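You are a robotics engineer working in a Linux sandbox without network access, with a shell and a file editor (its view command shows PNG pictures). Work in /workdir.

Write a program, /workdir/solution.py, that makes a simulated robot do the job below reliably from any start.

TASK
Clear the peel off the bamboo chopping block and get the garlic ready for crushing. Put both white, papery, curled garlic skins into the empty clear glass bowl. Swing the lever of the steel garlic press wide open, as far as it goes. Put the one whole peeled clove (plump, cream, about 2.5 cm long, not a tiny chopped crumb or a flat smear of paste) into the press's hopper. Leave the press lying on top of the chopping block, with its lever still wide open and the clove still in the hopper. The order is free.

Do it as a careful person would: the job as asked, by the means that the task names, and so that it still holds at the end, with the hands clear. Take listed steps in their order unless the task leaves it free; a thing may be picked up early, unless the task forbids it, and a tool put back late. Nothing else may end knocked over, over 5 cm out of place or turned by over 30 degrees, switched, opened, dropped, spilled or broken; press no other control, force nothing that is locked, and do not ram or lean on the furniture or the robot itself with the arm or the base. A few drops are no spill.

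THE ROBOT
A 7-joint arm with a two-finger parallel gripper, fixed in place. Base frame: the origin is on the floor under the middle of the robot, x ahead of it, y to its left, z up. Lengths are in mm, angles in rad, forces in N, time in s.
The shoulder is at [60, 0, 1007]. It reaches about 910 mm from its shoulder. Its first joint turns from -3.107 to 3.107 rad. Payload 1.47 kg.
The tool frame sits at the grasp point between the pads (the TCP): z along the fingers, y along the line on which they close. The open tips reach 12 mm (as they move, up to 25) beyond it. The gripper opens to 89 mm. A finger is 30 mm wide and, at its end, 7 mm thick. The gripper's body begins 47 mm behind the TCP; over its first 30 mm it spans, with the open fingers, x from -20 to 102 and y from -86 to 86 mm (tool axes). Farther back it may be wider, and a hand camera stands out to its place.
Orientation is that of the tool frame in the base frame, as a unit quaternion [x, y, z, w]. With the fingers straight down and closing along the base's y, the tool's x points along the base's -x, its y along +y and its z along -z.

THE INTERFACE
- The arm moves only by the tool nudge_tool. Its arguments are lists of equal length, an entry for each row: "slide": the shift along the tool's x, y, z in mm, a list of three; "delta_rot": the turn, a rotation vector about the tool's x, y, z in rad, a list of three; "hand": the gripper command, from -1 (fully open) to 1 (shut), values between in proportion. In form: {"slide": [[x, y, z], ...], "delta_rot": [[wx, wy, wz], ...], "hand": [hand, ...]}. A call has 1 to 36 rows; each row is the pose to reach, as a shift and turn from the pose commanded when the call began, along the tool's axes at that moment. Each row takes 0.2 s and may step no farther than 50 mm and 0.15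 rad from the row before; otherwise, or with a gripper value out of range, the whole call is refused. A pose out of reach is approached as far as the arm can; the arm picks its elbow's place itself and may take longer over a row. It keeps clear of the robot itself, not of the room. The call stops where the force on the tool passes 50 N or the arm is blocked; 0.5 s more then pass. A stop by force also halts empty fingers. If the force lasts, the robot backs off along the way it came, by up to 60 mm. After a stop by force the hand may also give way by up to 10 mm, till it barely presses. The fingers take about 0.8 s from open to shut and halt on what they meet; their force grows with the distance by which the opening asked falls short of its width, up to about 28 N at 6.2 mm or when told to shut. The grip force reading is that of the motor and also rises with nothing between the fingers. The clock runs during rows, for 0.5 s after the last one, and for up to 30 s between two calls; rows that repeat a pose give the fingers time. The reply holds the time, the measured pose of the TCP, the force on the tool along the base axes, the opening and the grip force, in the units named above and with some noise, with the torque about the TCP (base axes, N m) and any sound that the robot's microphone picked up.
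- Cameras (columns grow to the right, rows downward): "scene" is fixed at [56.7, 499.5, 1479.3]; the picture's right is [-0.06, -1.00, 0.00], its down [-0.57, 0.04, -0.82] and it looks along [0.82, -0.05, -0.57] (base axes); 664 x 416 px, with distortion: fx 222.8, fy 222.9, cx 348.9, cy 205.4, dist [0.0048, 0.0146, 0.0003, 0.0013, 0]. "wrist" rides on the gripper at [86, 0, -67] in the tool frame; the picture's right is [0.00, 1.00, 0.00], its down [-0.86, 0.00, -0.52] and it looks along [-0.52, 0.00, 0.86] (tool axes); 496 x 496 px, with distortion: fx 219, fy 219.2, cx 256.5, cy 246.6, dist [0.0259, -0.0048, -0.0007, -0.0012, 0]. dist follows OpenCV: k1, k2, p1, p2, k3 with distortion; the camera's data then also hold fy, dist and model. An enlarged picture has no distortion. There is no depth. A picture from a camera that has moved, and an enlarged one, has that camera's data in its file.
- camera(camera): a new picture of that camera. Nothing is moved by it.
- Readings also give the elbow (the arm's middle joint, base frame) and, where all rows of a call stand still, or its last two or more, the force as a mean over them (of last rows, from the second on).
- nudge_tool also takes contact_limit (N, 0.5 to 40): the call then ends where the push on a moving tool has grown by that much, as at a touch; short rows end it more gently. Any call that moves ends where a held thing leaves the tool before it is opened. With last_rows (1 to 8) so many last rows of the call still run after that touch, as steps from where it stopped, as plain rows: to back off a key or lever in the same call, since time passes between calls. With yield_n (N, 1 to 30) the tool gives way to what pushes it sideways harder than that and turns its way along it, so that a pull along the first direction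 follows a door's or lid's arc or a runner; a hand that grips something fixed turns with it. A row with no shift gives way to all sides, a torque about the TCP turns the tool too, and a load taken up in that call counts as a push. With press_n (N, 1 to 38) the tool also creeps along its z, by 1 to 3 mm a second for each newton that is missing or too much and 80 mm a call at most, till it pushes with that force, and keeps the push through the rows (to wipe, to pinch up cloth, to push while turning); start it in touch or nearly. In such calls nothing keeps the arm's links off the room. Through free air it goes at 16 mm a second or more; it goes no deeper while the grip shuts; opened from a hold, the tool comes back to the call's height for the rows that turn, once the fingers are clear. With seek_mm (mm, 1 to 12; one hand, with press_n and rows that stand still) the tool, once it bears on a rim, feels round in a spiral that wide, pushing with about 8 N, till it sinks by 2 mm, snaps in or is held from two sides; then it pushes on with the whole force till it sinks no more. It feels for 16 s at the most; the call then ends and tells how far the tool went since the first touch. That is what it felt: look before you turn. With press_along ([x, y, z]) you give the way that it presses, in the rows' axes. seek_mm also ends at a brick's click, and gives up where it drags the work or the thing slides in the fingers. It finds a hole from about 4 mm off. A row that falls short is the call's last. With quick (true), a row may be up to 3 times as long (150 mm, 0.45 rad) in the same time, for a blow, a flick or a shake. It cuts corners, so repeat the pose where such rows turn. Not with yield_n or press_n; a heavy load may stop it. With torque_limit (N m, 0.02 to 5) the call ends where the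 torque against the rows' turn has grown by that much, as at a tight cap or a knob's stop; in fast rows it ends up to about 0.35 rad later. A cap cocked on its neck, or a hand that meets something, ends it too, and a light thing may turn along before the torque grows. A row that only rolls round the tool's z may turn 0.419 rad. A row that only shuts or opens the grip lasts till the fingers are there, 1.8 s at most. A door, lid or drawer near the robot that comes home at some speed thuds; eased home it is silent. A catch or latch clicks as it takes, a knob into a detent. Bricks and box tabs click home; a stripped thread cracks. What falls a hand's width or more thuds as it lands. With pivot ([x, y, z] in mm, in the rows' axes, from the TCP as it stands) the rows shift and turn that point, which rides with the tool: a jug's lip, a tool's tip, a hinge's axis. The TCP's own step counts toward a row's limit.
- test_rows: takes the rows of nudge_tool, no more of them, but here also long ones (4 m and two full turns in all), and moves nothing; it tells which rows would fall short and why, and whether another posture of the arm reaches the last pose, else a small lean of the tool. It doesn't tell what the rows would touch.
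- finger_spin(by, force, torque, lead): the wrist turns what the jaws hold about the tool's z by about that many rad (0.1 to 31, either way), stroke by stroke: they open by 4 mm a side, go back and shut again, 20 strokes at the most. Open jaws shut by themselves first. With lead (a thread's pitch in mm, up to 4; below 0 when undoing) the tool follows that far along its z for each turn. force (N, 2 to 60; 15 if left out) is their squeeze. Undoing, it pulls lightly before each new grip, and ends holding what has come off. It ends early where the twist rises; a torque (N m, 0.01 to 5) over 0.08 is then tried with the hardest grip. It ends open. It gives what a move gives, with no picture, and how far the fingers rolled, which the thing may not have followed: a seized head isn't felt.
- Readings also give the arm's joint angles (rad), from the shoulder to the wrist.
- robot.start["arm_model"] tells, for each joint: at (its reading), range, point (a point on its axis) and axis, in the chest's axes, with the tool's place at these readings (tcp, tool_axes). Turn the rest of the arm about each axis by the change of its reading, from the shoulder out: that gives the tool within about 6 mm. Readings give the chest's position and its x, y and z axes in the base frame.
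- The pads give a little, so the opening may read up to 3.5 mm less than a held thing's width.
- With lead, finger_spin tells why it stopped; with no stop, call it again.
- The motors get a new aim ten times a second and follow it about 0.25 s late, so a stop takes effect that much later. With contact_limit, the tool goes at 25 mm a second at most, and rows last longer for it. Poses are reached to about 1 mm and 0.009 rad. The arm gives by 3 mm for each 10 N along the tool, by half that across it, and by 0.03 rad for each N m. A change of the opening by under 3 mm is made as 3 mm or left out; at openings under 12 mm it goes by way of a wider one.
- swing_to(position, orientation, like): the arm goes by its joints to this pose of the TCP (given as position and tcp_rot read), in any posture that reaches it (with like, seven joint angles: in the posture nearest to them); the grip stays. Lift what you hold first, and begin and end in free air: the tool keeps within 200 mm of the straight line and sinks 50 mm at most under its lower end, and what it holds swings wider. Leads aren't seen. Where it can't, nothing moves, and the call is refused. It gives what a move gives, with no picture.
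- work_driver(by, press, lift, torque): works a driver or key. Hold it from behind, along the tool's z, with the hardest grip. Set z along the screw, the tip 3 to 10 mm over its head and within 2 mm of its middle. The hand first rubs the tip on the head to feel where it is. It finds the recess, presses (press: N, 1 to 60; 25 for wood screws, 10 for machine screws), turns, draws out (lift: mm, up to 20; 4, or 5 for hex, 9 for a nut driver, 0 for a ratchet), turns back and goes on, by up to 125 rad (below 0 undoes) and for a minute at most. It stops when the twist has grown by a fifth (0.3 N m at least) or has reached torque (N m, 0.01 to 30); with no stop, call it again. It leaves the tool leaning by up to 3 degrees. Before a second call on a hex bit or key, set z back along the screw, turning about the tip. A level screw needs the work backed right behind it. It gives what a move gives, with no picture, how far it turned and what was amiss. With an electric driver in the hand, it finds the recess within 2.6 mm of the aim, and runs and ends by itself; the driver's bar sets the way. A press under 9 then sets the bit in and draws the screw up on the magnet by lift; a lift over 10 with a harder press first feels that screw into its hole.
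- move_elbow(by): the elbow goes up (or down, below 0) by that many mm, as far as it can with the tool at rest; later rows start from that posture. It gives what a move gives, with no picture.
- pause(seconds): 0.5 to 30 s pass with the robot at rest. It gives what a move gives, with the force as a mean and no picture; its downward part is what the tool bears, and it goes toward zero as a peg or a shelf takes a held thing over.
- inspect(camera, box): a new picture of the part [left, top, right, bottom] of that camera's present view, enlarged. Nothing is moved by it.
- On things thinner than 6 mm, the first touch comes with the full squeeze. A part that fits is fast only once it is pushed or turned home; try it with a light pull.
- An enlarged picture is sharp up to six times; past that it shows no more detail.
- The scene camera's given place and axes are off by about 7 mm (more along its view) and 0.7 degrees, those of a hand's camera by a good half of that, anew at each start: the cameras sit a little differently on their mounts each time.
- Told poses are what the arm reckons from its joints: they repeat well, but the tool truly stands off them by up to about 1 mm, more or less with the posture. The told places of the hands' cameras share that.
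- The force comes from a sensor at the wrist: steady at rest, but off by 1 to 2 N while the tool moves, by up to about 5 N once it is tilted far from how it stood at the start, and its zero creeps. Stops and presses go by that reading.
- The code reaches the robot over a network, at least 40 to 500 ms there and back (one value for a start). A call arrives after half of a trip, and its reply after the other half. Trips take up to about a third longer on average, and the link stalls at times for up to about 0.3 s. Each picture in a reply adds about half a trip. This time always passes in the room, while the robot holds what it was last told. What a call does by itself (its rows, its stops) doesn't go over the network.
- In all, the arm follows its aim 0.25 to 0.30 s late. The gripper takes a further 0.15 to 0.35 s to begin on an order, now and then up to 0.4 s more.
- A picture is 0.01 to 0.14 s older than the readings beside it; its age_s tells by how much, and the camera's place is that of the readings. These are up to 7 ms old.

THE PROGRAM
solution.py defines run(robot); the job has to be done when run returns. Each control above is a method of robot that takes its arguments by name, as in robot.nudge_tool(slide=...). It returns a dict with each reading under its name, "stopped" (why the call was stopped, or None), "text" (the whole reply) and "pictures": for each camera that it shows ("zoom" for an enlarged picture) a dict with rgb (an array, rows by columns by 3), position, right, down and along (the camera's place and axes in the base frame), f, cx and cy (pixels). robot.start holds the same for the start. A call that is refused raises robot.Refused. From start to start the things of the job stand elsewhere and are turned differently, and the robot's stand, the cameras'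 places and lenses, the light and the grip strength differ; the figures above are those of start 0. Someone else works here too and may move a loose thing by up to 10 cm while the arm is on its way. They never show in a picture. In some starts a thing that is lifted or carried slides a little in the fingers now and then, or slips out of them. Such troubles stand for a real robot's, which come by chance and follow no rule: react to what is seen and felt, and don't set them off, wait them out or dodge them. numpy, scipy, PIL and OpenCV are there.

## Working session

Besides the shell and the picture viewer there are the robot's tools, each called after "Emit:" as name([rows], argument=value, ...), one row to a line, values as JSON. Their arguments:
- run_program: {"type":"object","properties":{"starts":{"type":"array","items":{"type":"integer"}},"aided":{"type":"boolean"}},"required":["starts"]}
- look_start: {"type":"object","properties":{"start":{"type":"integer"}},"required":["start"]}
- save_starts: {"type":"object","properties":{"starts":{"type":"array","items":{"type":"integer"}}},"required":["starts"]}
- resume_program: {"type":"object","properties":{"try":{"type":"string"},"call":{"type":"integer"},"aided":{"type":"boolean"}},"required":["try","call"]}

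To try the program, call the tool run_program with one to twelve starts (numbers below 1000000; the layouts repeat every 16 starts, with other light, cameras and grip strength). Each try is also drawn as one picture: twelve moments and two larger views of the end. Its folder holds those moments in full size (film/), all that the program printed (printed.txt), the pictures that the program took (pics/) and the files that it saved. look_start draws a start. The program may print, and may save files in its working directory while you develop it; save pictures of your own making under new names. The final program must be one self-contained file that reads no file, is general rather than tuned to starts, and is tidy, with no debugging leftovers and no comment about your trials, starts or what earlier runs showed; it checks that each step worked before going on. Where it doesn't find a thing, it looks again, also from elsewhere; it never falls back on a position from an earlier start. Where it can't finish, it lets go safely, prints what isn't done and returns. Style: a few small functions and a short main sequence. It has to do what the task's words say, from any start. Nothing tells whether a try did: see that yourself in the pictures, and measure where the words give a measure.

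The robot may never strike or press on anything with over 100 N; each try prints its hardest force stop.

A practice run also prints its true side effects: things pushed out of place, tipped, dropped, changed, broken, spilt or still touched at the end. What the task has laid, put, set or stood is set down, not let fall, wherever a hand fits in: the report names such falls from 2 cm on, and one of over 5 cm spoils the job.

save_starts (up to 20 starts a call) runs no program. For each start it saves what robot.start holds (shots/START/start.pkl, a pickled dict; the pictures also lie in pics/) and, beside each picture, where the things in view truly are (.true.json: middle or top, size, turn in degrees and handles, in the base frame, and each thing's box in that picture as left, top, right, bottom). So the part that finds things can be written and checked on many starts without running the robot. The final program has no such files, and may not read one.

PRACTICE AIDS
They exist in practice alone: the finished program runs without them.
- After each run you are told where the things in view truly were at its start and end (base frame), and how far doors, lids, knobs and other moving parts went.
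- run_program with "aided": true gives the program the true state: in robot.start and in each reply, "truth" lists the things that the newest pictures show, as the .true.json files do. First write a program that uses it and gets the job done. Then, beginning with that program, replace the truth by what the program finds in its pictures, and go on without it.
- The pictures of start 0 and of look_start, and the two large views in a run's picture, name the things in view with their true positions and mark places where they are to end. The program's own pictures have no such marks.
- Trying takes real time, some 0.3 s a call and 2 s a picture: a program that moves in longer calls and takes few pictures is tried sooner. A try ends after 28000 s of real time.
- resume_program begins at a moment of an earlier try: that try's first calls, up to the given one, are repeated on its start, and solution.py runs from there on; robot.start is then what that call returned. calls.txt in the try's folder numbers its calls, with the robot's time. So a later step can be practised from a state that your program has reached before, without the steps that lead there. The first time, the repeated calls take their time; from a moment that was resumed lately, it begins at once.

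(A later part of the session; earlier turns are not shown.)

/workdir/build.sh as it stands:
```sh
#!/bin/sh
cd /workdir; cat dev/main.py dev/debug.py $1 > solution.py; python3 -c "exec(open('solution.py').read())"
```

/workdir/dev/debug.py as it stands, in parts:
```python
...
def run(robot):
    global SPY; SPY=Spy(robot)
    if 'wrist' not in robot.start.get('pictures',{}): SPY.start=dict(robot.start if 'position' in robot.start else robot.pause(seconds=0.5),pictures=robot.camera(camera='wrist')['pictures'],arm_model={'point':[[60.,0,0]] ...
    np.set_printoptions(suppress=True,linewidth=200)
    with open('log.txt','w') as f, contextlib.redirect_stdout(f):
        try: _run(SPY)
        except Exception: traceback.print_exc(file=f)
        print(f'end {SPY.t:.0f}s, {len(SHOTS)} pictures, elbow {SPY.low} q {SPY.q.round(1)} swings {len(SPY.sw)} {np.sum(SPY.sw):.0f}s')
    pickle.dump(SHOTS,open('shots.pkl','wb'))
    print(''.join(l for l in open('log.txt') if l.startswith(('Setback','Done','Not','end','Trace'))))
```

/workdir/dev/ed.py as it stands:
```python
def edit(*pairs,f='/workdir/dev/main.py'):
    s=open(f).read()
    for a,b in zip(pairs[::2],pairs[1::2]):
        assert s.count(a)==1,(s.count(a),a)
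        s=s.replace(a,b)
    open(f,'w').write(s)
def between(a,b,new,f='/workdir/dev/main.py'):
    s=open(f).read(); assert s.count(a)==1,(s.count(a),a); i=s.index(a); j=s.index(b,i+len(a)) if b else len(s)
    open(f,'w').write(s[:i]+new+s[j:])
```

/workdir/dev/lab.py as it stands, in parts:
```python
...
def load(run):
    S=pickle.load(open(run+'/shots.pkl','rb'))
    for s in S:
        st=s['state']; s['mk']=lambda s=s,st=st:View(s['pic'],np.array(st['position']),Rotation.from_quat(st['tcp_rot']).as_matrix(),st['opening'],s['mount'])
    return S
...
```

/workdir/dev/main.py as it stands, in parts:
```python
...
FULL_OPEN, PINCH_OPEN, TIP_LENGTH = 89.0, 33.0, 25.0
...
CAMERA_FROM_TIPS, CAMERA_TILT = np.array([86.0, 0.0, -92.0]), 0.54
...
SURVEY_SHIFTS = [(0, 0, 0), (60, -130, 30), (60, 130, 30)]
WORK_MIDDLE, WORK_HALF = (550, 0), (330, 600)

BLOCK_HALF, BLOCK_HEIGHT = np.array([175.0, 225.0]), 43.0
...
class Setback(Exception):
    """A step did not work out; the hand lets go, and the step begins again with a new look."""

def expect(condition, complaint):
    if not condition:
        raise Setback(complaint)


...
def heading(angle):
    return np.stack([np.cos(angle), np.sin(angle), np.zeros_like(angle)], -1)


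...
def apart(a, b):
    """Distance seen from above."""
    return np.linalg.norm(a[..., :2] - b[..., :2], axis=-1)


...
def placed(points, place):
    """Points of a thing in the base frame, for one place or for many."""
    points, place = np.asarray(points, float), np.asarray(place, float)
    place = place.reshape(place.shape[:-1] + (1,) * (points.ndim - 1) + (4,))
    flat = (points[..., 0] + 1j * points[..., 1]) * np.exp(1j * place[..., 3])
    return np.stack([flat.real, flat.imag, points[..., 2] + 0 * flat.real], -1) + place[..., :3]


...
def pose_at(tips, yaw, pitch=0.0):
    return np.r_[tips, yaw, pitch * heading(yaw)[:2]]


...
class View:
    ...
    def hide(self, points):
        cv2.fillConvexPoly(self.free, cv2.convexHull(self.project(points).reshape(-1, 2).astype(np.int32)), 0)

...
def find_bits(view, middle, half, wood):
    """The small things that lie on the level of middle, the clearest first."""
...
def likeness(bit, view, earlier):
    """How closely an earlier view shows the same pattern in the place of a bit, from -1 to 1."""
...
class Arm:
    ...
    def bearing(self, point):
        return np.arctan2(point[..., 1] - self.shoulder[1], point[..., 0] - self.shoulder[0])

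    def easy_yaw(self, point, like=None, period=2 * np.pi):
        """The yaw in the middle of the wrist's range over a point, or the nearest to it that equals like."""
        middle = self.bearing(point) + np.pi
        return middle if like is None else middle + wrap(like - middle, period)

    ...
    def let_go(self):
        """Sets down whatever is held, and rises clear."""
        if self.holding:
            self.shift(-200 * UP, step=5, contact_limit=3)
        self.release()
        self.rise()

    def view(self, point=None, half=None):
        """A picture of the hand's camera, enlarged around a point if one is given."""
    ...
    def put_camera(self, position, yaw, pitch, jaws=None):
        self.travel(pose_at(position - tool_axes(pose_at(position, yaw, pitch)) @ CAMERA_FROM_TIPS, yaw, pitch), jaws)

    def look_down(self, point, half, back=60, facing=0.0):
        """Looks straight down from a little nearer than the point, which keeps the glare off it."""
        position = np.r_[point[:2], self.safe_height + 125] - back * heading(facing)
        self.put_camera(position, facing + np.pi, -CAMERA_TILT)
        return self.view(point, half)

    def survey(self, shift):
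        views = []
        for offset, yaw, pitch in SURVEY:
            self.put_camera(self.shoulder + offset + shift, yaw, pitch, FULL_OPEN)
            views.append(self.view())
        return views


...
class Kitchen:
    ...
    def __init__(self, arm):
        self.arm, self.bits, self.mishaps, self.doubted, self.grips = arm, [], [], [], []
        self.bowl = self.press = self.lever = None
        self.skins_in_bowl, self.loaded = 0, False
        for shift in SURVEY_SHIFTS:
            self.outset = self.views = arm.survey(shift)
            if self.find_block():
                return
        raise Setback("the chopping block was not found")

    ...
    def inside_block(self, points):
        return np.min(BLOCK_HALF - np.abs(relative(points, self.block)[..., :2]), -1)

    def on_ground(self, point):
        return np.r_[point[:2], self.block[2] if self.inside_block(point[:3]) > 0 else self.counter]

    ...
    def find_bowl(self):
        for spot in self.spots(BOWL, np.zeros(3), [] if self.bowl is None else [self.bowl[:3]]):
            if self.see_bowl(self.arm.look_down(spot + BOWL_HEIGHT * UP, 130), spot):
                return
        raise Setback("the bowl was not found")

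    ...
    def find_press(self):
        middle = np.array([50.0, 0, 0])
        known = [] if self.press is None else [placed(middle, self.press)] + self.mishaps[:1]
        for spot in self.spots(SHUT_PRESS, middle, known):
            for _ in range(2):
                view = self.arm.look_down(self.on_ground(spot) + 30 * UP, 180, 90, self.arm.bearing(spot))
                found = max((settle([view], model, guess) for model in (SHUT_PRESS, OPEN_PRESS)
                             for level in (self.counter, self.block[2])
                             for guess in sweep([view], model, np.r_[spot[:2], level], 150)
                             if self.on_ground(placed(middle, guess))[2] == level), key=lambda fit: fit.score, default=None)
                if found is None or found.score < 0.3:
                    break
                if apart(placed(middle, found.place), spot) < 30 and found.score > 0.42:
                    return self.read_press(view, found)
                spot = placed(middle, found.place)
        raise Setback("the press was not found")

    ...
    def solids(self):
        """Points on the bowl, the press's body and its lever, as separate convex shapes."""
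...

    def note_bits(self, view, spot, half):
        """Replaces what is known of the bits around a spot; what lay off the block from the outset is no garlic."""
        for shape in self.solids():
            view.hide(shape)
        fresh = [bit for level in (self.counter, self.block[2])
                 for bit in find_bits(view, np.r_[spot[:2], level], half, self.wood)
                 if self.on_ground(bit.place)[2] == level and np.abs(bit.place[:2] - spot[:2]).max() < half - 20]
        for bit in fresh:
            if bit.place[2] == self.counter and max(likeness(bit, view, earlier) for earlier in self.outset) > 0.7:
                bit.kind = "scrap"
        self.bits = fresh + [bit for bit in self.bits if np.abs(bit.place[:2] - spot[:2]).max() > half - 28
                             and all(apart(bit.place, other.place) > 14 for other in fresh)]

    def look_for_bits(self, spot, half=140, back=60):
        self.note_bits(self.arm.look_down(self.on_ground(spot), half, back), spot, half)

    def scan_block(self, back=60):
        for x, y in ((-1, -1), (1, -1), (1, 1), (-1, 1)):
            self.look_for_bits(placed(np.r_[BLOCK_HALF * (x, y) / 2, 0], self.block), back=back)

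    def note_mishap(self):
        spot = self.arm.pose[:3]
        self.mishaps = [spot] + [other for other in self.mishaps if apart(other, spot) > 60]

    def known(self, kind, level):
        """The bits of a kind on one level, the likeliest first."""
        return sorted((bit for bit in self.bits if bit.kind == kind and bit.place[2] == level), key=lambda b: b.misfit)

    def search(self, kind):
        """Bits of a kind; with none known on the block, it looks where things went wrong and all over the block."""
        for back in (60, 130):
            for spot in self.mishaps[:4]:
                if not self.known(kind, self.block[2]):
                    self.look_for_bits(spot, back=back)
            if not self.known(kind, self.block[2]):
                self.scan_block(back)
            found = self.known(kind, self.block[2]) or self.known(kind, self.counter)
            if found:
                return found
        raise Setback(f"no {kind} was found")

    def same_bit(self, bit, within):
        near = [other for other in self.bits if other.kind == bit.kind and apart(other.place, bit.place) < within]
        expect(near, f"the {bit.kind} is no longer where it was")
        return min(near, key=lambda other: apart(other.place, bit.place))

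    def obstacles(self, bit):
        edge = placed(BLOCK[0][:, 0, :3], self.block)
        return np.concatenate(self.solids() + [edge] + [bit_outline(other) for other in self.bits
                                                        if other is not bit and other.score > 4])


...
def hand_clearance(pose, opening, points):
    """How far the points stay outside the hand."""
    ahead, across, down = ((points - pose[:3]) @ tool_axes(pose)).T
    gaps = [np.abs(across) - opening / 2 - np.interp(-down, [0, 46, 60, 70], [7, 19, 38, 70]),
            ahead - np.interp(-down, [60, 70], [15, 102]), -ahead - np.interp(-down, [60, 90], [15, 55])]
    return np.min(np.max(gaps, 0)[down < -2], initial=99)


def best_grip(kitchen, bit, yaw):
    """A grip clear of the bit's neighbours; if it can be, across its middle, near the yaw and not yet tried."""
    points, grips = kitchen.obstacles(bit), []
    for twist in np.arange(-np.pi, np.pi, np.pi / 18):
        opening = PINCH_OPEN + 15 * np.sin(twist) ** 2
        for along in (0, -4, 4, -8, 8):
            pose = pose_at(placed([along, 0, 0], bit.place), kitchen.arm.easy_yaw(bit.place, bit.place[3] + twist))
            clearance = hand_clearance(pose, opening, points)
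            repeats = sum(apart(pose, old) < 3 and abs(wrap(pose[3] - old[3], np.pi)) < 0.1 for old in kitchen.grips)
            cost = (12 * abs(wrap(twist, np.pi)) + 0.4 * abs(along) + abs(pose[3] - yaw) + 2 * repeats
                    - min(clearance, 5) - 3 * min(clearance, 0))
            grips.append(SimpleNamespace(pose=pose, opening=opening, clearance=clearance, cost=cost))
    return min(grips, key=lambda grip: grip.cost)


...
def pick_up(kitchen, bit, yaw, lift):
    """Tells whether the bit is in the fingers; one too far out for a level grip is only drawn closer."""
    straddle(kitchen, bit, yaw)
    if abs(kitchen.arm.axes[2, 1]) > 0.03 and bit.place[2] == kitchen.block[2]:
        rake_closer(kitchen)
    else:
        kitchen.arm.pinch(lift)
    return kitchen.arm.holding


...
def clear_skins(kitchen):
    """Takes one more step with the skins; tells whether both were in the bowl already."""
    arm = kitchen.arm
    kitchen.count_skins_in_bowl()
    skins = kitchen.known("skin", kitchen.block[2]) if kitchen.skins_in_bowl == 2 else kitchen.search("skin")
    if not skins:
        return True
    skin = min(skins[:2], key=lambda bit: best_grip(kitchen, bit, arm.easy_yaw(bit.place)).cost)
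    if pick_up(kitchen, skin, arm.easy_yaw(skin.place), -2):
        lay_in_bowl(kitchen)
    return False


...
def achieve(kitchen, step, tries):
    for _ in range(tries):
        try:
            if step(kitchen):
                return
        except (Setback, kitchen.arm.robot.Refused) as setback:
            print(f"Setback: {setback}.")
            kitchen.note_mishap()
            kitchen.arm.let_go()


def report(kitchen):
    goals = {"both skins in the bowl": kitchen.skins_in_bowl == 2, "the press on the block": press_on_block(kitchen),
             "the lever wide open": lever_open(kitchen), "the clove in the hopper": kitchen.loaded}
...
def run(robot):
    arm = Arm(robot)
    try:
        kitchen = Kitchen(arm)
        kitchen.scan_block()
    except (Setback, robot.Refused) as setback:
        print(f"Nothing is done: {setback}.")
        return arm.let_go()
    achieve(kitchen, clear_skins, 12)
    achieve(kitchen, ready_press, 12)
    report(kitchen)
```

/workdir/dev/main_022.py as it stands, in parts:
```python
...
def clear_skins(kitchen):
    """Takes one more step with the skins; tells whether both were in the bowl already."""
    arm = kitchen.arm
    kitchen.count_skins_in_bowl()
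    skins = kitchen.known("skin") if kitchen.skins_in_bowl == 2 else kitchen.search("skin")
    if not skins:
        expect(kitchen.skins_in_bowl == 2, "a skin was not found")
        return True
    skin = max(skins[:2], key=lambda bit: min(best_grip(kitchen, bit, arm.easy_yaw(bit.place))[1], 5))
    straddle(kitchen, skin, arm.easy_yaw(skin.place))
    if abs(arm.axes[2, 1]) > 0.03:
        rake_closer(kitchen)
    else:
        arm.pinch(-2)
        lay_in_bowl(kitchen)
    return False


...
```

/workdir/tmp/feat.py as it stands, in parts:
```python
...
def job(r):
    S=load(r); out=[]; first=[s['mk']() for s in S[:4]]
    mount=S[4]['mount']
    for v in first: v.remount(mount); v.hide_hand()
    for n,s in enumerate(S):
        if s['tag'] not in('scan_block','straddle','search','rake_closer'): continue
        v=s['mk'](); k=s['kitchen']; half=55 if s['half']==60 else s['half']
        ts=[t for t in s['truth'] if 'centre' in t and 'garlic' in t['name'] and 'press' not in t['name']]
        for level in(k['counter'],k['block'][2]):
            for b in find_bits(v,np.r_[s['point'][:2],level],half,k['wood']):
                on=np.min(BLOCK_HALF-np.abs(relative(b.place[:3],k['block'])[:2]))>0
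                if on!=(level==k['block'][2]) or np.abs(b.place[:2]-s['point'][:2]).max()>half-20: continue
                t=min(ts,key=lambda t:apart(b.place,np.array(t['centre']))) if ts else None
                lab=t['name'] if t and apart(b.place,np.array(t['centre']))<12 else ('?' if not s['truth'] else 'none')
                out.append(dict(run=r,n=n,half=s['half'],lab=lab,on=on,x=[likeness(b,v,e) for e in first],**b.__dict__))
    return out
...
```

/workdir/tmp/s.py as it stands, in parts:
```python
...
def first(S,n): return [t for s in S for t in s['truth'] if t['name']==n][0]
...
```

Emit:
run_program(starts=[131,23,26,28], aided=true)

```text
start 131: the program ran to its end; ended at 1255 s after 846 calls; force stops 0; side effects: garlic press lever was not taken as far as it goes; picture: runs/023_start131/film.png
truly, at the start (base frame, mm): garlic skin middle [674.0, 280.0, 929.0], turned 65.0 degrees; glass scraps bowl middle [627.0, -132.0, 913.0], turned 85.0 degrees; garlic skin middle [560.0, 233.0, 931.0], turned -16.0 degrees; garlic press lever middle [441.0, -182.0, 916.0], turned to -0.0 degrees (shut 0.0, open 140.0); peeled garlic clove middle [517.0, 224.0, 930.0], turned -90.0 degrees; garlic press hopper top [498.0, -186.0, 885.0], turned 176.0 degrees; garlic press middle [435.0, -182.0, 901.0], turned 176.0 degrees; chopping block top top [518.0, 224.0, 923.0], turned -90.0 degrees; garlic paste middle [360.0, 231.0, 924.0]; crumb of garlic middle [404.0, 264.0, 925.0], turned -90.0 degrees; garlic paste middle [389.0, 202.0, 925.0]; crumb of garlic middle [415.0, 283.0, 927.0], turned -90.0 degrees; crumb of garlic middle [416.0, 248.0, 926.0], turned -90.0 degrees; garlic paste middle [372.0, 163.0, 925.0]; bamboo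 chopping block middle [518.0, 224.0, 901.0], turned -90.0 degrees
truly, at the end (base frame, mm): garlic skin middle [674.0, 280.0, 929.0], turned 65.0 degrees; glass scraps bowl middle [627.0, -132.0, 913.0], turned 85.0 degrees; garlic skin middle [560.0, 233.0, 931.0], turned -16.0 degrees; garlic press lever middle [441.0, -182.0, 916.0], turned to -0.0 degrees (shut 0.0, open 140.0); peeled garlic clove middle [517.0, 224.0, 930.0], turned -90.0 degrees; garlic press hopper top [498.0, -186.0, 885.0], turned 176.0 degrees; garlic press middle [435.0, -182.0, 901.0], turned 176.0 degrees; chopping block top top [518.0, 224.0, 923.0], turned -90.0 degrees; garlic paste middle [360.0, 231.0, 924.0]; crumb of garlic middle [404.0, 264.0, 925.0], turned -90.0 degrees; crumb of garlic middle [415.0, 283.0, 927.0], turned -90.0 degrees; crumb of garlic middle [416.0, 248.0, 926.0], turned -90.0 degrees; garlic paste middle [389.0, 202.0, 925.0]; garlic paste middle [372.0, 163.0, 925.0]; crumb of garlic middle [378.0, 143.0, 925.0], turned -90.0 degrees; crumb of garlic middle [402.0, 118.0, 925.0], turned -90.0 degrees
truly, parts that move: garlic press lever turns from 0 (shut) to 140 (open) degrees: -0 at the start, -0 to -0 on the way, -0 at the end
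Setback: no skin was found.
Setback: no skin was found.
Setback: no skin was found.
Setback: no skin was found.
Setback: no skin was found.
Setback: no skin was found.
Setback: no skin was found.
Setback: no skin was found.
Setback: no skin was found.
Setback: no skin was found.
Setback: no skin was found.
Setback: no skin was found.
Setback: no clove was found.
Setback: no clove was found.
Setback: no clove was found.
Setback: no clove was found.
Setback: no clove was found.
Setback: no clove was found.
Setback: no clove was found.
Setback: no clove was found.
Setback: no clove was found.
Setback: no clove was found.
Setback: no clove was found.
Setback: no clove was found.
Not done: both skins in the bowl, the press on the block, the lever wide open, the clove in the hopper.
end 1254s, 282 pictures, elbow (1139.0, -80.9) q [1.9 1.3 0.5 2.4 0.9 1.8 1.8] swings 258 788s

start 23: the program ran to its end; ended at 1346 s after 846 calls; force stops 0; side effects: garlic press lever was not taken as far as it goes; picture: runs/023_start23/film.png
truly, at the start (base frame, mm): garlic skin middle [637.0, 218.0, 929.0], turned 59.0 degrees; glass scraps bowl middle [597.0, -72.0, 913.0], turned -62.0 degrees; garlic skin middle [559.0, 306.0, 931.0], turned -125.0 degrees; garlic press lever middle [445.0, -243.0, 916.0], turned to -0.0 degrees (shut 0.0, open 140.0); peeled garlic clove middle [518.0, 274.0, 930.0], turned -90.0 degrees; garlic press hopper top [390.0, -261.0, 885.0], turned 18.0 degrees; garlic press middle [450.0, -242.0, 901.0], turned 18.0 degrees; chopping block top top [518.0, 274.0, 923.0], turned -90.0 degrees
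truly, at the end (base frame, mm): garlic skin middle [637.0, 218.0, 929.0], turned 59.0 degrees; glass scraps bowl middle [597.0, -72.0, 913.0], turned -62.0 degrees; garlic skin middle [559.0, 306.0, 931.0], turned -125.0 degrees; garlic press lever middle [445.0, -243.0, 916.0], turned to -0.0 degrees (shut 0.0, open 140.0); peeled garlic clove middle [518.0, 274.0, 930.0], turned -90.0 degrees; garlic press hopper top [390.0, -261.0, 885.0], turned 18.0 degrees; garlic press middle [450.0, -242.0, 901.0], turned 18.0 degrees; chopping block top top [518.0, 274.0, 923.0], turned -90.0 degrees; garlic paste middle [360.0, 281.0, 924.0]; crumb of garlic middle [404.0, 314.0, 925.0], turned -90.0 degrees; crumb of garlic middle [415.0, 333.0, 927.0], turned -90.0 degrees; crumb of garlic middle [416.0, 298.0, 926.0], turned -90.0 degrees; garlic paste middle [389.0, 252.0, 925.0]; garlic paste middle [372.0, 213.0, 925.0]; crumb of garlic middle [378.0, 193.0, 925.0], turned -90.0 degrees; crumb of garlic middle [402.0, 168.0, 925.0], turned -90.0 degrees
truly, parts that move: garlic press lever turns from 0 (shut) to 140 (open) degrees: -0 at the start, -0 to -0 on the way, -0 at the end
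Setback: no skin was found.
Setback: no skin was found.
Setback: no skin was found.
Setback: no skin was found.
Setback: no skin was found.
Setback: no skin was found.
Setback: no skin was found.
Setback: no skin was found.
Setback: no skin was found.
Setback: no skin was found.
Setback: no skin was found.
Setback: no skin was found.
Setback: no clove was found.
Setback: no clove was found.
Setback: no clove was found.
Setback: no clove was found.
Setback: no clove was found.
Setback: no clove was found.
Setback: no clove was found.
Setback: no clove was found.
Setback: no clove was found.
Setback: no clove was found.
Setback: no clove was found.
Setback: no clove was found.
Not done: both skins in the bowl, the press on the block, the lever wide open, the clove in the hopper.
end 1346s, 282 pictures, elbow (1110.0, -100.0) q [1.4 1.4 0.4 2.4 1.  1.9 1.8] swings 258 838s

start 26: the program ran to its end; ended at 314 s after 193 calls; force stops 0; side effects: garlic press lever was not taken as far as it goes; picture: runs/023_start26/film.png
truly, at the start (base frame, mm): garlic skin middle [495.0, 187.0, 929.0], turned 110.0 degrees; glass scraps bowl middle [559.0, -265.0, 913.0], turned 165.0 degrees; garlic skin middle [618.0, 182.0, 931.0], turned 145.0 degrees; garlic press lever middle [376.0, -197.0, 916.0], turned to -0.0 degrees (shut 0.0, open 140.0); peeled garlic clove middle [467.0, 124.0, 930.0], turned -90.0 degrees; garlic press hopper top [419.0, -158.0, 885.0], turned -138.0 degrees; garlic press middle [372.0, -200.0, 901.0], turned -138.0 degrees; chopping block top top [468.0, 124.0, 923.0], turned -90.0 degrees; crumb of garlic middle [351.0, 18.0, 925.0], turned -90.0 degrees; crumb of garlic middle [328.0, 43.0, 925.0], turned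 -90.0 degrees; garlic paste middle [322.0, 63.0, 925.0]; garlic paste middle [339.0, 102.0, 925.0]; bamboo chopping block middle [468.0, 124.0, 901.0], turned -90.0 degrees; garlic paste middle [310.0, 131.0, 924.0]; crumb of garlic middle [366.0, 148.0, 926.0], turned -90.0 degrees; crumb of garlic middle [354.0, 164.0, 925.0], turned -90.0 degrees
truly, at the end (base frame, mm): garlic skin middle [495.0, 187.0, 929.0], turned 110.0 degrees; glass scraps bowl middle [559.0, -265.0, 913.0], turned 165.0 degrees; garlic skin middle [618.0, 182.0, 931.0], turned 145.0 degrees; garlic press lever middle [376.0, -197.0, 916.0], turned to -0.0 degrees (shut 0.0, open 140.0); peeled garlic clove middle [467.0, 124.0, 930.0], turned -90.0 degrees; garlic press hopper top [419.0, -158.0, 885.0], turned -138.0 degrees; garlic press middle [372.0, -200.0, 901.0], turned -138.0 degrees; chopping block top top [468.0, 124.0, 923.0], turned -90.0 degrees
truly, parts that move: garlic press lever turns from 0 (shut) to 140 (open) degrees: -0 at the start, -0 to -0 on the way, -0 at the end; hob power key slides from 0 (shut) to 2 (open) mm: -0 at the start, -0 to -0 on the way, -0 at the end
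Setback: no skin was found.
Setback: the hand did not get where it was going.
Setback: the hand did not get where it was going.
Setback: the hand did not get where it was going.
Setback: the hand did not get where it was going.
Setback: the hand did not get where it was going.
Setback: the hand did not get where it was going.
Setback: the hand did not get where it was going.
Setback: the hand did not get where it was going.
Setback: the hand did not get where it was going.
Setback: the hand did not get where it was going.
Setback: the hand did not get where it was going.
Setback: the hand did not get where it was going.
Setback: the hand did not get where it was going.
Setback: the hand did not get where it was going.
Setback: the hand did not get where it was going.
Setback: the hand did not get where it was going.
Setback: the hand did not get where it was going.
Setback: the hand did not get where it was going.
Setback: the hand did not get where it was going.
Setback: the hand did not get where it was going.
Setback: the hand did not get where it was going.
Setback: the hand did not get where it was going.
Setback: the hand did not get where it was going.
Not done: both skins in the bowl, the press on the block, the lever wide open, the clove in the hopper.
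end 314s, 49 pictures, elbow (989.8, -216.9) q [2.7 1.8 1.4 2.5 2.8 3.  2.8] swings 37 138s

start 28: the program ran to its end; ended at 1074 s after 846 calls; force stops 0; side effects: garlic press lever was not taken as far as it goes; picture: runs/023_start28/film.png
truly, at the start (base frame, mm): garlic skin middle [628.0, -33.0, 929.0], turned 144.0 degrees; glass scraps bowl middle [709.0, -230.0, 913.0], turned -114.0 degrees; garlic skin middle [578.0, -1.0, 931.0], turned -89.0 degrees; garlic press lever middle [497.0, -294.0, 916.0], turned to -0.0 degrees (shut 0.0, open 140.0); peeled garlic clove middle [617.0, 174.0, 930.0], turned -90.0 degrees; garlic press hopper top [474.0, -347.0, 885.0], turned 67.0 degrees; garlic press middle [499.0, -289.0, 901.0], turned 67.0 degrees; chopping block top top [618.0, 174.0, 923.0], turned -90.0 degrees; garlic paste middle [472.0, 113.0, 925.0]; garlic paste middle [489.0, 151.0, 925.0]; garlic paste middle [460.0, 181.0, 924.0]; crumb of garlic middle [516.0, 198.0, 926.0], turned -90.0 degrees; crumb of garlic middle [504.0, 214.0, 925.0], turned -90.0 degrees; crumb of garlic middle [515.0, 233.0, 927.0], turned -90.0 degrees; bamboo chopping block middle [618.0, 174.0, 901.0], turned -90.0 degrees
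truly, at the end (base frame, mm): garlic skin middle [628.0, -33.0, 929.0], turned 144.0 degrees; glass scraps bowl middle [709.0, -230.0, 913.0], turned -114.0 degrees; garlic skin middle [578.0, -1.0, 931.0], turned -89.0 degrees; garlic press lever middle [497.0, -294.0, 916.0], turned to -0.0 degrees (shut 0.0, open 140.0); peeled garlic clove middle [617.0, 174.0, 930.0], turned -90.0 degrees; garlic press hopper top [474.0, -347.0, 885.0], turned 67.0 degrees; garlic press middle [499.0, -289.0, 901.0], turned 67.0 degrees; chopping block top top [618.0, 174.0, 923.0], turned -90.0 degrees; garlic paste middle [460.0, 181.0, 924.0]; crumb of garlic middle [504.0, 214.0, 925.0], turned -90.0 degrees; crumb of garlic middle [515.0, 233.0, 927.0], turned -90.0 degrees; crumb of garlic middle [516.0, 198.0, 926.0], turned -90.0 degrees; garlic paste middle [489.0, 151.0, 925.0]; garlic paste middle [472.0, 113.0, 925.0]; crumb of garlic middle [478.0, 93.0, 925.0], turned -90.0 degrees; crumb of garlic middle [502.0, 68.0, 925.0], turned -90.0 degrees
truly, parts that move: garlic press lever turns from 0 (shut) to 140 (open) degrees: -0 at the start, -0 to -0 on the way, -0 at the end
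Setback: no skin was found.
Setback: no skin was found.
Setback: no skin was found.
Setback: no skin was found.
Setback: no skin was found.
Setback: no skin was found.
Setback: no skin was found.
Setback: no skin was found.
Setback: no skin was found.
Setback: no skin was found.
Setback: no skin was found.
Setback: no skin was found.
Setback: no clove was found.
Setback: no clove was found.
Setback: no clove was found.
Setback: no clove was found.
Setback: no clove was found.
Setback: no clove was found.
Setback: no clove was found.
Setback: no clove was found.
Setback: no clove was found.
Setback: no clove was found.
Setback: no clove was found.
Setback: no clove was found.
Not done: both skins in the bowl, the press on the block, the lever wide open, the clove in the hopper.
end 1074s, 282 pictures, elbow (1215.9, -138.1) q [1.4 1.  0.3 2.4 0.5 1.8 1.8] swings 270 706s
```

```bash
cd /workdir && grep -v "^   bit" runs/023_start26/log.txt | cut -c1-230 | head -24; grep -c REFUSED runs/023*/log.txt; grep -h REFUSED runs/02[0-3]*/log.txt | cut -c1-140 | sort | uniq -c; cat > tmp/a.py <<'E'
exec(open('/workdir/dev/lab.py').read())
S=load('runs/023_start26')
for i,s in enumerate(S[:26]): print(i,s['tag'],None if s['point'] is None else s['point'][:3].round(),np.round(s['state']['position']),np.array(s['state']['joint angles']),np.round(s['state']['elbow']))
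st=pickle.load(open('shots/0/start.pkl','rb')); print(st['arm_model'])
E
python3 tmp/a.py
```

```text
block [467.75 123.25 923.46  -0.  ] score 0.51 mount [ 2.591  1.521 -6.023 -0.001  0.005  0.003] [[468.0, 124.0, 923.0]]
   bowl [ 559. -268.  880.] 0.87 [ 0.  -2.5]
   in bowl 0 true 0
Setback: no skin was found.
   bowl [ 559. -267.  880.] 0.87 [-0.2 -2. ]
   in bowl 0 true 0
      REFUSED swing_to it found no way there; nothing moved
      SHORT [18.53  0.28  1.74 -0.   -0.01 -0.01] [  86.03  236.18 1147.08    3.14    0.53   -0.01] [ 2.74 -0.74 -0.35  2.05 -0.66  2.17  2.25]
Setback: the hand did not get where it was going.
   bowl [ 559. -267.  880.] 0.87 [-0.2 -2.2]
   in bowl 0 true 0
      REFUSED swing_to it found no way there; nothing moved
      SHORT [ 103.69 -111.26   -3.32    0.      0.     -0.  ] [ 103.26  124.92 1142.02    3.14    0.54   -0.  ] [ 0.47 -1.51  0.4   2.31  0.1   1.85  0.64]
Setback: the hand did not get where it was going.
   bowl [ 559. -267.  880.] 0.87 [-0.2 -2. ]
   in bowl 0 true 0
      REFUSED swing_to it found no way there; nothing moved
      SHORT [ 33.77 -23.42  -0.98  -0.01   0.    -0.01] [  50.56  101.49 1144.36    3.13    0.54   -0.01] [ 0.04 -1.74  0.25  2.21  0.24  2.11  0.26]
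Setback: the hand did not get where it was going.
   bowl [ 558. -267.  880.] 0.87 [-0.5 -1.8]
   in bowl 0 true 0
      REFUSED swing_to it found no way there; nothing moved
      SHORT [ 18.76 -17.47   1.02   0.     0.     0.  ] [ -17.14   84.03 1146.36    3.15    0.54    0.  ] [-0.38 -1.81 -0.04  2.03  0.23  2.4  -0.17]
Setback: the hand did not get where it was going.
runs/023_start131/log.txt:12
runs/023_start23/log.txt:12
runs/023_start26/log.txt:23
runs/023_start28/log.txt:0
     60       REFUSED swing_to it found no way there; nothing moved
0 survey None [ 392. -220. 1225.] [-0.73 -0.52 -0.04  1.95  0.36  1.32 -0.79] [ -14.   65. 1288.]
1 survey None [ 392.  220. 1225.] [ 0.92 -0.52 -0.08  1.95 -0.44  1.35  0.86] [   3.  -82. 1287.]
2 survey None [ 500.  116. 1210.] [ 0.35  0.05 -0.09  1.27  0.    1.82  1.83] [ 124.   18. 1297.]
3 survey None [ 500. -116. 1209.] [-0.02  0.05 -0.25  1.27  0.01  1.83 -1.84] [ 126.  -14. 1297.]
4 scan_block [380.  11. 923.] [ 281.   11. 1167.] [ 0.14 -1.26 -0.01  2.47 -0.08  1.4   0.13] [-200.  -37. 1146.]
5 scan_block [555.  11. 923.] [ 456.   10. 1167.] [ 0.03 -0.67  0.    2.27 -0.01  1.    0.04] [ -81.   -4. 1269.]
6 scan_block [556. 236. 923.] [ 456.  235. 1168.] [ 0.58 -0.38  0.08  2.03 -0.33  1.08  0.75] [   7.  -30. 1298.]
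7 scan_block [381. 236. 923.] [ 281.  236. 1166.] [ 1.01 -0.74  0.09  2.24 -0.41  1.39  1.11] [ -29. -132. 1259.]
8 find_bowl [ 559. -266.  945.] [ 461. -266. 1167.] [-0.72 -0.3  -0.01  1.95  0.39  1.1  -0.84] [  32.   24. 1302.]
9 count_skins_in_bowl [ 559. -268.  885.] [ 461. -266. 1167.] [-0.72 -0.3  -0.01  1.95  0.39  1.1  -0.84] [  32.   24. 1302.]
10 scan_block [380.  11. 923.] [ 281.   11. 1167.] [ 0.14 -1.26 -0.    2.47 -0.08  1.4   0.13] [-201.  -36. 1146.]
11 scan_block [555.  11. 923.] [ 455.   11. 1167.] [ 0.03 -0.67  0.    2.26 -0.01  1.01  0.04] [ -81.   -4. 1269.]
12 scan_block [556. 236. 923.] [ 456.  235. 1167.] [ 0.58 -0.38  0.08  2.02 -0.33  1.08  0.75] [   7.  -29. 1299.]
13 scan_block [381. 236. 923.] [ 281.  237. 1166.] [ 1.   -0.73  0.1   2.24 -0.41  1.38  1.11] [ -29. -131. 1259.]
14 scan_block [380.  11. 923.] [ 210.   11. 1167.] [ 0.81 -0.93 -0.02  2.17  2.75 -1.51 -2.41] [ -80. -148. 1224.]
15 scan_block [555.  11. 923.] [ 386.   12. 1167.] [ 0.04 -0.91  0.01  2.38 -0.02  1.13  0.05] [-139.   -7. 1228.]
16 scan_block [556. 236. 923.] [ 386.  236. 1167.] [ 0.81 -0.55  0.02  2.14 -0.41  1.19  0.9 ] [ -15.  -77. 1285.]
17 scan_block [381. 236. 923.] [ 211.  236. 1167.] [ 1.46 -0.78  0.01  2.22 -0.53  1.63  1.42] [  41. -168. 1252.]
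18 find_bowl [ 559. -268.  945.] [ 459. -267. 1167.] [-0.73 -0.3  -0.01  1.95  0.39  1.11 -0.85] [  33.   23. 1302.]
19 count_skins_in_bowl [ 559. -267.  885.] [ 459. -267. 1167.] [-0.73 -0.3  -0.01  1.95  0.39  1.11 -0.85] [  33.   23. 1302.]
20 search [224. 236. 880.] [ 124.  236. 1166.] [ 2.18 -0.75 -0.15  2.15 -0.62  1.96  1.9 ] [ 160. -129. 1256.]
21 scan_block [380.  11. 923.] [ 282.   11. 1167.] [ 0.14 -1.26 -0.    2.47 -0.08  1.4   0.13] [-200.  -36. 1147.]
22 scan_block [555.  11. 923.] [ 455.   10. 1168.] [ 0.03 -0.67  0.    2.26 -0.02  1.    0.04] [ -81.   -4. 1269.]
23 scan_block [556. 236. 923.] [ 456.  236. 1167.] [ 0.58 -0.38  0.08  2.03 -0.33  1.07  0.76] [   7.  -30. 1298.]
24 scan_block [381. 236. 923.] [ 281.  236. 1166.] [ 1.01 -0.74  0.09  2.23 -0.42  1.39  1.11] [ -28. -131. 1259.]
25 find_bowl [ 559. -267.  945.] [ 459. -267. 1167.] [-0.73 -0.3  -0.01  1.95  0.4   1.11 -0.85] [  33.   24. 1302.]
{'at': [-1.61426, -0.69045, 0.74037, 1.59925, 0.50143, 2.03313, 2.38185], 'range': [[-3.05433, 3.05433], [-2.02458, 2.05949], [-3.05433, 3.05433], [-0.05236, 3.15905], [-3.05433, 3.05433], [-1.65806, 3.10669], [-3.05433, 3.05433]], 'point': [[60.0, 0.0, 0.0], [60.0, 0.0, 0.0], [68.1, 186.4, 225.9], [102.2, 155.0, 250.6], [327.7, -7.9, 464.8], [327.7, -7.9, 464.8], [383.0, -60.3, 368.0]], 'axis': [[0.0, 0.0, 1.0], [0.9991, -0.0434, 0.0], [0.0276, 0.6363, 0.771], [0.7601, 0.4875, -0.4296], [0.6482, -0.6157, 0.4481], [0.6887, 0.7251, 0.0001], [0.0018, -0.0015, -1.0]], 'slides': [False, False, False, False, False, False, False], 'tcp': [383.3, -60.6, 218.2], 'tool_axes': [[-1.0, -0.0001, -0.0018], [-0.0001, 1.0, -0.0015], [0.0018, -0.0015, -1.0]]}
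```

```bash
cd /workdir && cat > tmp/e.py <<'E'
exec(open('/workdir/dev/ed.py').read())
edit('''WORK_MIDDLE, WORK_HALF =''','''VIEWPOINTS = [(-60, 0, 0), (-70, 80, 0), (-70, -80, 0), (50, 0, 0)]
WORK_MIDDLE, WORK_HALF =''')
between('    def look_down(','    def survey(','''    def look_down(self, point, half, offset=VIEWPOINTS[0], facing=0.0):
        """Looks straight down from a little beside the point, which keeps the glare off it."""
        position = placed(offset, np.r_[point[:2], self.safe_height + 125, facing])
        position += max(0, 260 - apart(position, self.shoulder)) * heading(self.bearing(position))
        self.put_camera(position, facing + np.pi, -CAMERA_TILT)
        return self.view(point, half)

''')
edit('180, 90, self.arm.bearing(spot))','180, (-90, 0, 0), self.arm.bearing(spot))')
between('    def note_bits(','    def same_bit(','''    def note_bits(self, view, spot, half):
        """Replaces what is known of the bits around a spot; what lay off the block from the outset is no garlic."""
        for shape in self.solids():
            view.hide(shape)
        fresh = [bit for level in (self.counter, self.block[2])
                 for bit in find_bits(view, np.r_[spot[:2], level], half, self.wood)
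                 if self.on_ground(bit.place)[2] == level and np.abs(bit.place[:2] - spot[:2]).max() < half - 20]
        for bit in fresh:
            bit.on_block = self.inside_block(bit.place[:3]) > 0
            if not bit.on_block and max(likeness(bit, view, earlier) for earlier in self.outset) > 0.7:
                bit.kind = "scrap"
        self.bits = fresh + [bit for bit in self.bits if np.abs(bit.place[:2] - spot[:2]).max() > half - 28
                             and all(apart(bit.place, other.place) > 14 for other in fresh)]

    def look_for_bits(self, spot, half=140, offset=VIEWPOINTS[0]):
        self.note_bits(self.arm.look_down(self.on_ground(spot), half, offset), spot, half)

    def quarters(self):
        return list(placed(np.r_[BLOCK_HALF / 2, 0] * [(-1, -1, 0), (1, -1, 0), (1, 1, 0), (-1, 1, 0)], self.block))

    def note_mishap(self):
        """Remembers where the hand is, if it is down where something may have been lost."""
        spot = self.arm.pose[:3]
        if spot[2] < self.block[2] + 100:
            self.mishaps = [spot] + [other for other in self.mishaps if apart(other, spot) > 60]

    def known(self, kind, on_block=True):
        """The bits of a kind, the likeliest first."""
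        return sorted((b for b in self.bits if b.kind == kind and b.on_block == on_block), key=lambda b: b.misfit)

    def search(self, kind):
        """Bits of a kind; with none known on the block, it looks where things went wrong and all over the block."""
        for offset in VIEWPOINTS:
            for spot in self.mishaps[:4] + self.quarters():
                if not self.known(kind):
                    self.look_for_bits(spot, offset=offset)
            found = self.known(kind) or self.known(kind, on_block=False)
            if found:
                return found
        raise Missing(f"no {kind} was found")

''')
edit('''def expect(condition''','''class Missing(Setback):
    """A thing was looked for from all sides in vain; the step is given up."""


def expect(condition''',
'raise Setback("the bowl was not found")','raise Missing("the bowl was not found")',
'raise Setback("the press was not found")','raise Missing("the press was not found")',
'raise Setback("the chopping block was not found")','raise Missing("the chopping block was not found")',
'kitchen.known("skin", kitchen.block[2])','kitchen.known("skin")',
'and bit.place[2] == kitchen.block[2]:','and bit.on_block:',
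'''        kitchen.scan_block()
''','''        for spot in kitchen.quarters():
            kitchen.look_for_bits(spot)
''','''            kitchen.arm.let_go()

''','''            kitchen.arm.let_go()
            if isinstance(setback, Missing):
                return

''')
between('''    points, grips = kitchen.obstacles(bit), []''','''            clearance = hand_clearance(pose, opening, points)''','''    points, grips = kitchen.obstacles(bit), []
    for twist in np.arange(-np.pi, np.pi, np.pi / 18):
        opening, turned = PINCH_OPEN + 15 * np.sin(twist) ** 2, kitchen.arm.easy_yaw(bit.place, bit.place[3] + twist)
        for along in (0, -4, 4, -8, 8):
            pose = pose_at(bit.place[:3] + along * heading(turned), turned)
''')
edit('grips.append(SimpleNamespace(pose=pose, opening=opening,','grips.append(SimpleNamespace(pose=pose, along=along, opening=opening,')
E
python3 tmp/e.py && sed -i "s/'scan_block','straddle'/'run','scan_block','straddle'/" tmp/feat.py && cat >> dev/debug.py <<'E'
E
sed -i "s/print(''.join(l for l in open('log.txt') if l.startswith(('Setback','Done','Not','end','Trace'))))/print(''.join(dict.fromkeys(l for l in open('log.txt') if l.startswith(('Setback','Done','Not','end','Trace')))))/" dev/debug.py && ./build.sh tmp/f1.py
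```

```text
(no output)
```

Emit:
run_program(starts=[131,23,26], aided=true)

```text
start 131: the program ran to its end; ended at 438 s after 229 calls; force stops 0; side effects: garlic press lever was not taken as far as it goes; garlic press was let fall 4 cm into its place; picture: runs/024_start131/film.png
truly, at the start (base frame, mm): garlic skin middle [674.0, 280.0, 929.0], turned 65.0 degrees; glass scraps bowl middle [627.0, -132.0, 913.0], turned 85.0 degrees; garlic skin middle [560.0, 233.0, 931.0], turned -16.0 degrees; garlic press lever middle [441.0, -182.0, 916.0], turned to -0.0 degrees (shut 0.0, open 140.0); peeled garlic clove middle [517.0, 224.0, 930.0], turned -90.0 degrees; garlic press hopper top [498.0, -186.0, 885.0], turned 176.0 degrees; garlic press middle [435.0, -182.0, 901.0], turned 176.0 degrees; chopping block top top [518.0, 224.0, 923.0], turned -90.0 degrees; garlic paste middle [360.0, 231.0, 924.0]; crumb of garlic middle [404.0, 264.0, 925.0], turned -90.0 degrees; garlic paste middle [389.0, 202.0, 925.0]; crumb of garlic middle [415.0, 283.0, 927.0], turned -90.0 degrees; crumb of garlic middle [416.0, 248.0, 926.0], turned -90.0 degrees; garlic paste middle [372.0, 163.0, 925.0]; bamboo chopping block middle [518.0, 224.0, 901.0], turned -90.0 degrees
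truly, at the end (base frame, mm): garlic skin middle [612.0, -131.0, 892.0], turned 3.0 degrees; glass scraps bowl middle [627.0, -132.0, 913.0], turned 85.0 degrees; garlic skin middle [645.0, -135.0, 893.0], turned -1.0 degrees; garlic press lever middle [449.0, -23.0, 945.0], turned to -0.0 degrees (shut 0.0, open 140.0); peeled garlic clove middle [517.0, 224.0, 930.0], turned -90.0 degrees; garlic press hopper top [503.0, 12.0, 934.0], turned -147.0 degrees; garlic press middle [448.0, -23.0, 929.0], turned -147.0 degrees; chopping block top top [518.0, 224.0, 923.0], turned -90.0 degrees; crumb of garlic middle [402.0, 118.0, 925.0], turned -90.0 degrees; crumb of garlic middle [378.0, 143.0, 925.0], turned -90.0 degrees; garlic paste middle [372.0, 163.0, 925.0]; garlic paste middle [389.0, 202.0, 925.0]; bamboo chopping block middle [518.0, 224.0, 901.0], turned -90.0 degrees; crumb of garlic middle [416.0, 248.0, 926.0], turned -90.0 degrees; garlic paste middle [360.0, 231.0, 924.0]; crumb of garlic middle [404.0, 264.0, 925.0], turned -90.0 degrees
truly, parts that move: garlic press lever turns from 0 (shut) to 140 (open) degrees: -0 at the start, -0 to -0 on the way, -0 at the end
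Setback: what was carried slipped out.
Setback: injected.
Setback: the press is no longer where it was.
Setback: the fingers landed on the press.
Not done: the press on the block, the lever wide open, the clove in the hopper.
end 438s, 41 pictures, elbow (1148.1, -200.0) q [1.3 1.3 0.4 2.5 0.5 1.9 1.8] swings 43 168s

start 23: the program ran to its end; ended at 498 s after 275 calls; force stops 0; side effects: garlic press was dropped, not set down; garlic press lever was not taken as far as it goes; garlic press was let fall 5 cm into its place; picture: runs/024_start23/film.png
truly, at the start (base frame, mm): garlic skin middle [637.0, 218.0, 929.0], turned 59.0 degrees; glass scraps bowl middle [597.0, -72.0, 913.0], turned -62.0 degrees; garlic skin middle [559.0, 306.0, 931.0], turned -125.0 degrees; garlic press lever middle [445.0, -243.0, 916.0], turned to -0.0 degrees (shut 0.0, open 140.0); peeled garlic clove middle [518.0, 274.0, 930.0], turned -90.0 degrees; garlic press hopper top [390.0, -261.0, 885.0], turned 18.0 degrees; garlic press middle [450.0, -242.0, 901.0], turned 18.0 degrees; chopping block top top [518.0, 274.0, 923.0], turned -90.0 degrees
truly, at the end (base frame, mm): garlic skin middle [601.0, -73.0, 891.0], turned -21.0 degrees; glass scraps bowl middle [597.0, -72.0, 913.0], turned -62.0 degrees; garlic skin middle [594.0, 35.0, 888.0], turned -149.0 degrees; garlic press lever middle [408.0, -50.0, 895.0], turned to 0.3 degrees (shut 0.0, open 140.0); peeled garlic clove middle [518.0, 274.0, 930.0], turned -90.0 degrees; garlic press hopper top [388.0, 13.0, 898.0], turned -43.0 degrees; garlic press middle [423.0, -42.0, 895.0], turned -43.0 degrees; chopping block top top [518.0, 274.0, 923.0], turned -90.0 degrees;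 crumb of garlic middle [378.0, 193.0, 925.0], turned -90.0 degrees; garlic paste middle [372.0, 213.0, 925.0]; garlic paste middle [389.0, 252.0, 925.0]; garlic paste middle [360.0, 281.0, 924.0]; crumb of garlic middle [416.0, 298.0, 926.0], turned -90.0 degrees; crumb of garlic middle [404.0, 314.0, 925.0], turned -90.0 degrees; bamboo chopping block middle [518.0, 274.0, 901.0], turned -90.0 degrees; crumb of garlic middle [416.0, 333.0, 927.0], turned -90.0 degrees
truly, parts that move: garlic press lever turns from 0 (shut) to 140 (open) degrees: -0 at the start, -0 to 0.7 on the way, 0.3 at the end; top utensil unit drawer slides from 0 (shut) to 475 (open) mm: 0 at the start, 0 to 0 on the way, 0 at the end
Setback: injected.
Setback: no skin was found.
Setback: the press is no longer where it was.
Setback: the fingers landed on the press.
Not done: both skins in the bowl, the press on the block, the lever wide open, the clove in the hopper.
end 498s, 73 pictures, elbow (1143.9, -204.1) q [1.4 1.3 0.5 2.7 0.7 1.8 1.8] swings 61 234s

start 26: the program ran to its end; ended at 422 s after 234 calls; force stops 0; side effects: garlic press lever was not taken as far as it goes; picture: runs/024_start26/film.png
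truly, at the start (base frame, mm): garlic skin middle [495.0, 187.0, 929.0], turned 110.0 degrees; glass scraps bowl middle [559.0, -265.0, 913.0], turned 165.0 degrees; garlic skin middle [618.0, 182.0, 931.0], turned 145.0 degrees; garlic press lever middle [376.0, -197.0, 916.0], turned to -0.0 degrees (shut 0.0, open 140.0); peeled garlic clove middle [467.0, 124.0, 930.0], turned -90.0 degrees; garlic press hopper top [419.0, -158.0, 885.0], turned -138.0 degrees; garlic press middle [372.0, -200.0, 901.0], turned -138.0 degrees; chopping block top top [468.0, 124.0, 923.0], turned -90.0 degrees; crumb of garlic middle [351.0, 18.0, 925.0], turned -90.0 degrees; crumb of garlic middle [328.0, 43.0, 925.0], turned -90.0 degrees; garlic paste middle [322.0, 63.0, 925.0]; garlic paste middle [339.0, 102.0, 925.0]; bamboo chopping block middle [468.0, 124.0, 901.0], turned -90.0 degrees; garlic paste middle [310.0, 131.0, 924.0]; crumb of garlic middle [366.0, 148.0, 926.0], turned -90.0 degrees; crumb of garlic middle [354.0, 164.0, 925.0], turned -90.0 degrees
truly, at the end (base frame, mm): garlic skin middle [580.0, -272.0, 891.0], turned 3.0 degrees; glass scraps bowl middle [559.0, -265.0, 913.0], turned 165.0 degrees; garlic skin middle [549.0, -260.0, 893.0], turned 160.0 degrees; garlic press lever middle [434.0, -214.0, 895.0], turned to -0.0 degrees (shut 0.0, open 140.0); peeled garlic clove middle [467.0, 124.0, 930.0], turned -90.0 degrees; garlic press hopper top [471.0, -160.0, 898.0], turned -153.0 degrees; garlic press middle [422.0, -203.0, 895.0], turned -153.0 degrees; chopping block top top [468.0, 124.0, 923.0], turned -90.0 degrees; crumb of garlic middle [352.0, 18.0, 925.0], turned -90.0 degrees; crumb of garlic middle [328.0, 43.0, 925.0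], turned -90.0 degrees; garlic paste middle [322.0, 63.0, 925.0]; silicone spatula middle [695.0, -320.0, 886.0], turned 91.0 degrees; garlic paste middle [339.0, 102.0, 925.0]; bamboo chopping block middle [468.0, 124.0, 901.0], turned -90.0 degrees; crumb of garlic middle [366.0, 148.0, 926.0], turned -90.0 degrees; garlic paste middle [310.0, 131.0, 924.0]
truly, parts that move: garlic press lever turns from 0 (shut) to 140 (open) degrees: -0 at the start, -0 to 0.1 on the way, -0 at the end; hob power key slides from 0 (shut) to 2 (open) mm: -0 at the start, -0 to -0 on the way, -0 at the end; top utensil unit drawer slides from 0 (shut) to 475 (open) mm: 0 at the start, 0 to 0 on the way, 0 at the end
Setback: what was carried slipped out.
Setback: injected.
Setback: the press is no longer where it was.
Setback: the fingers landed on the press.
Not done: the press on the block, the lever wide open, the clove in the hopper.
end 422s, 54 pictures, elbow (1145.9, -201.0) q [1.  1.3 0.5 2.5 0.4 1.9 2.4] swings 35 153s
```

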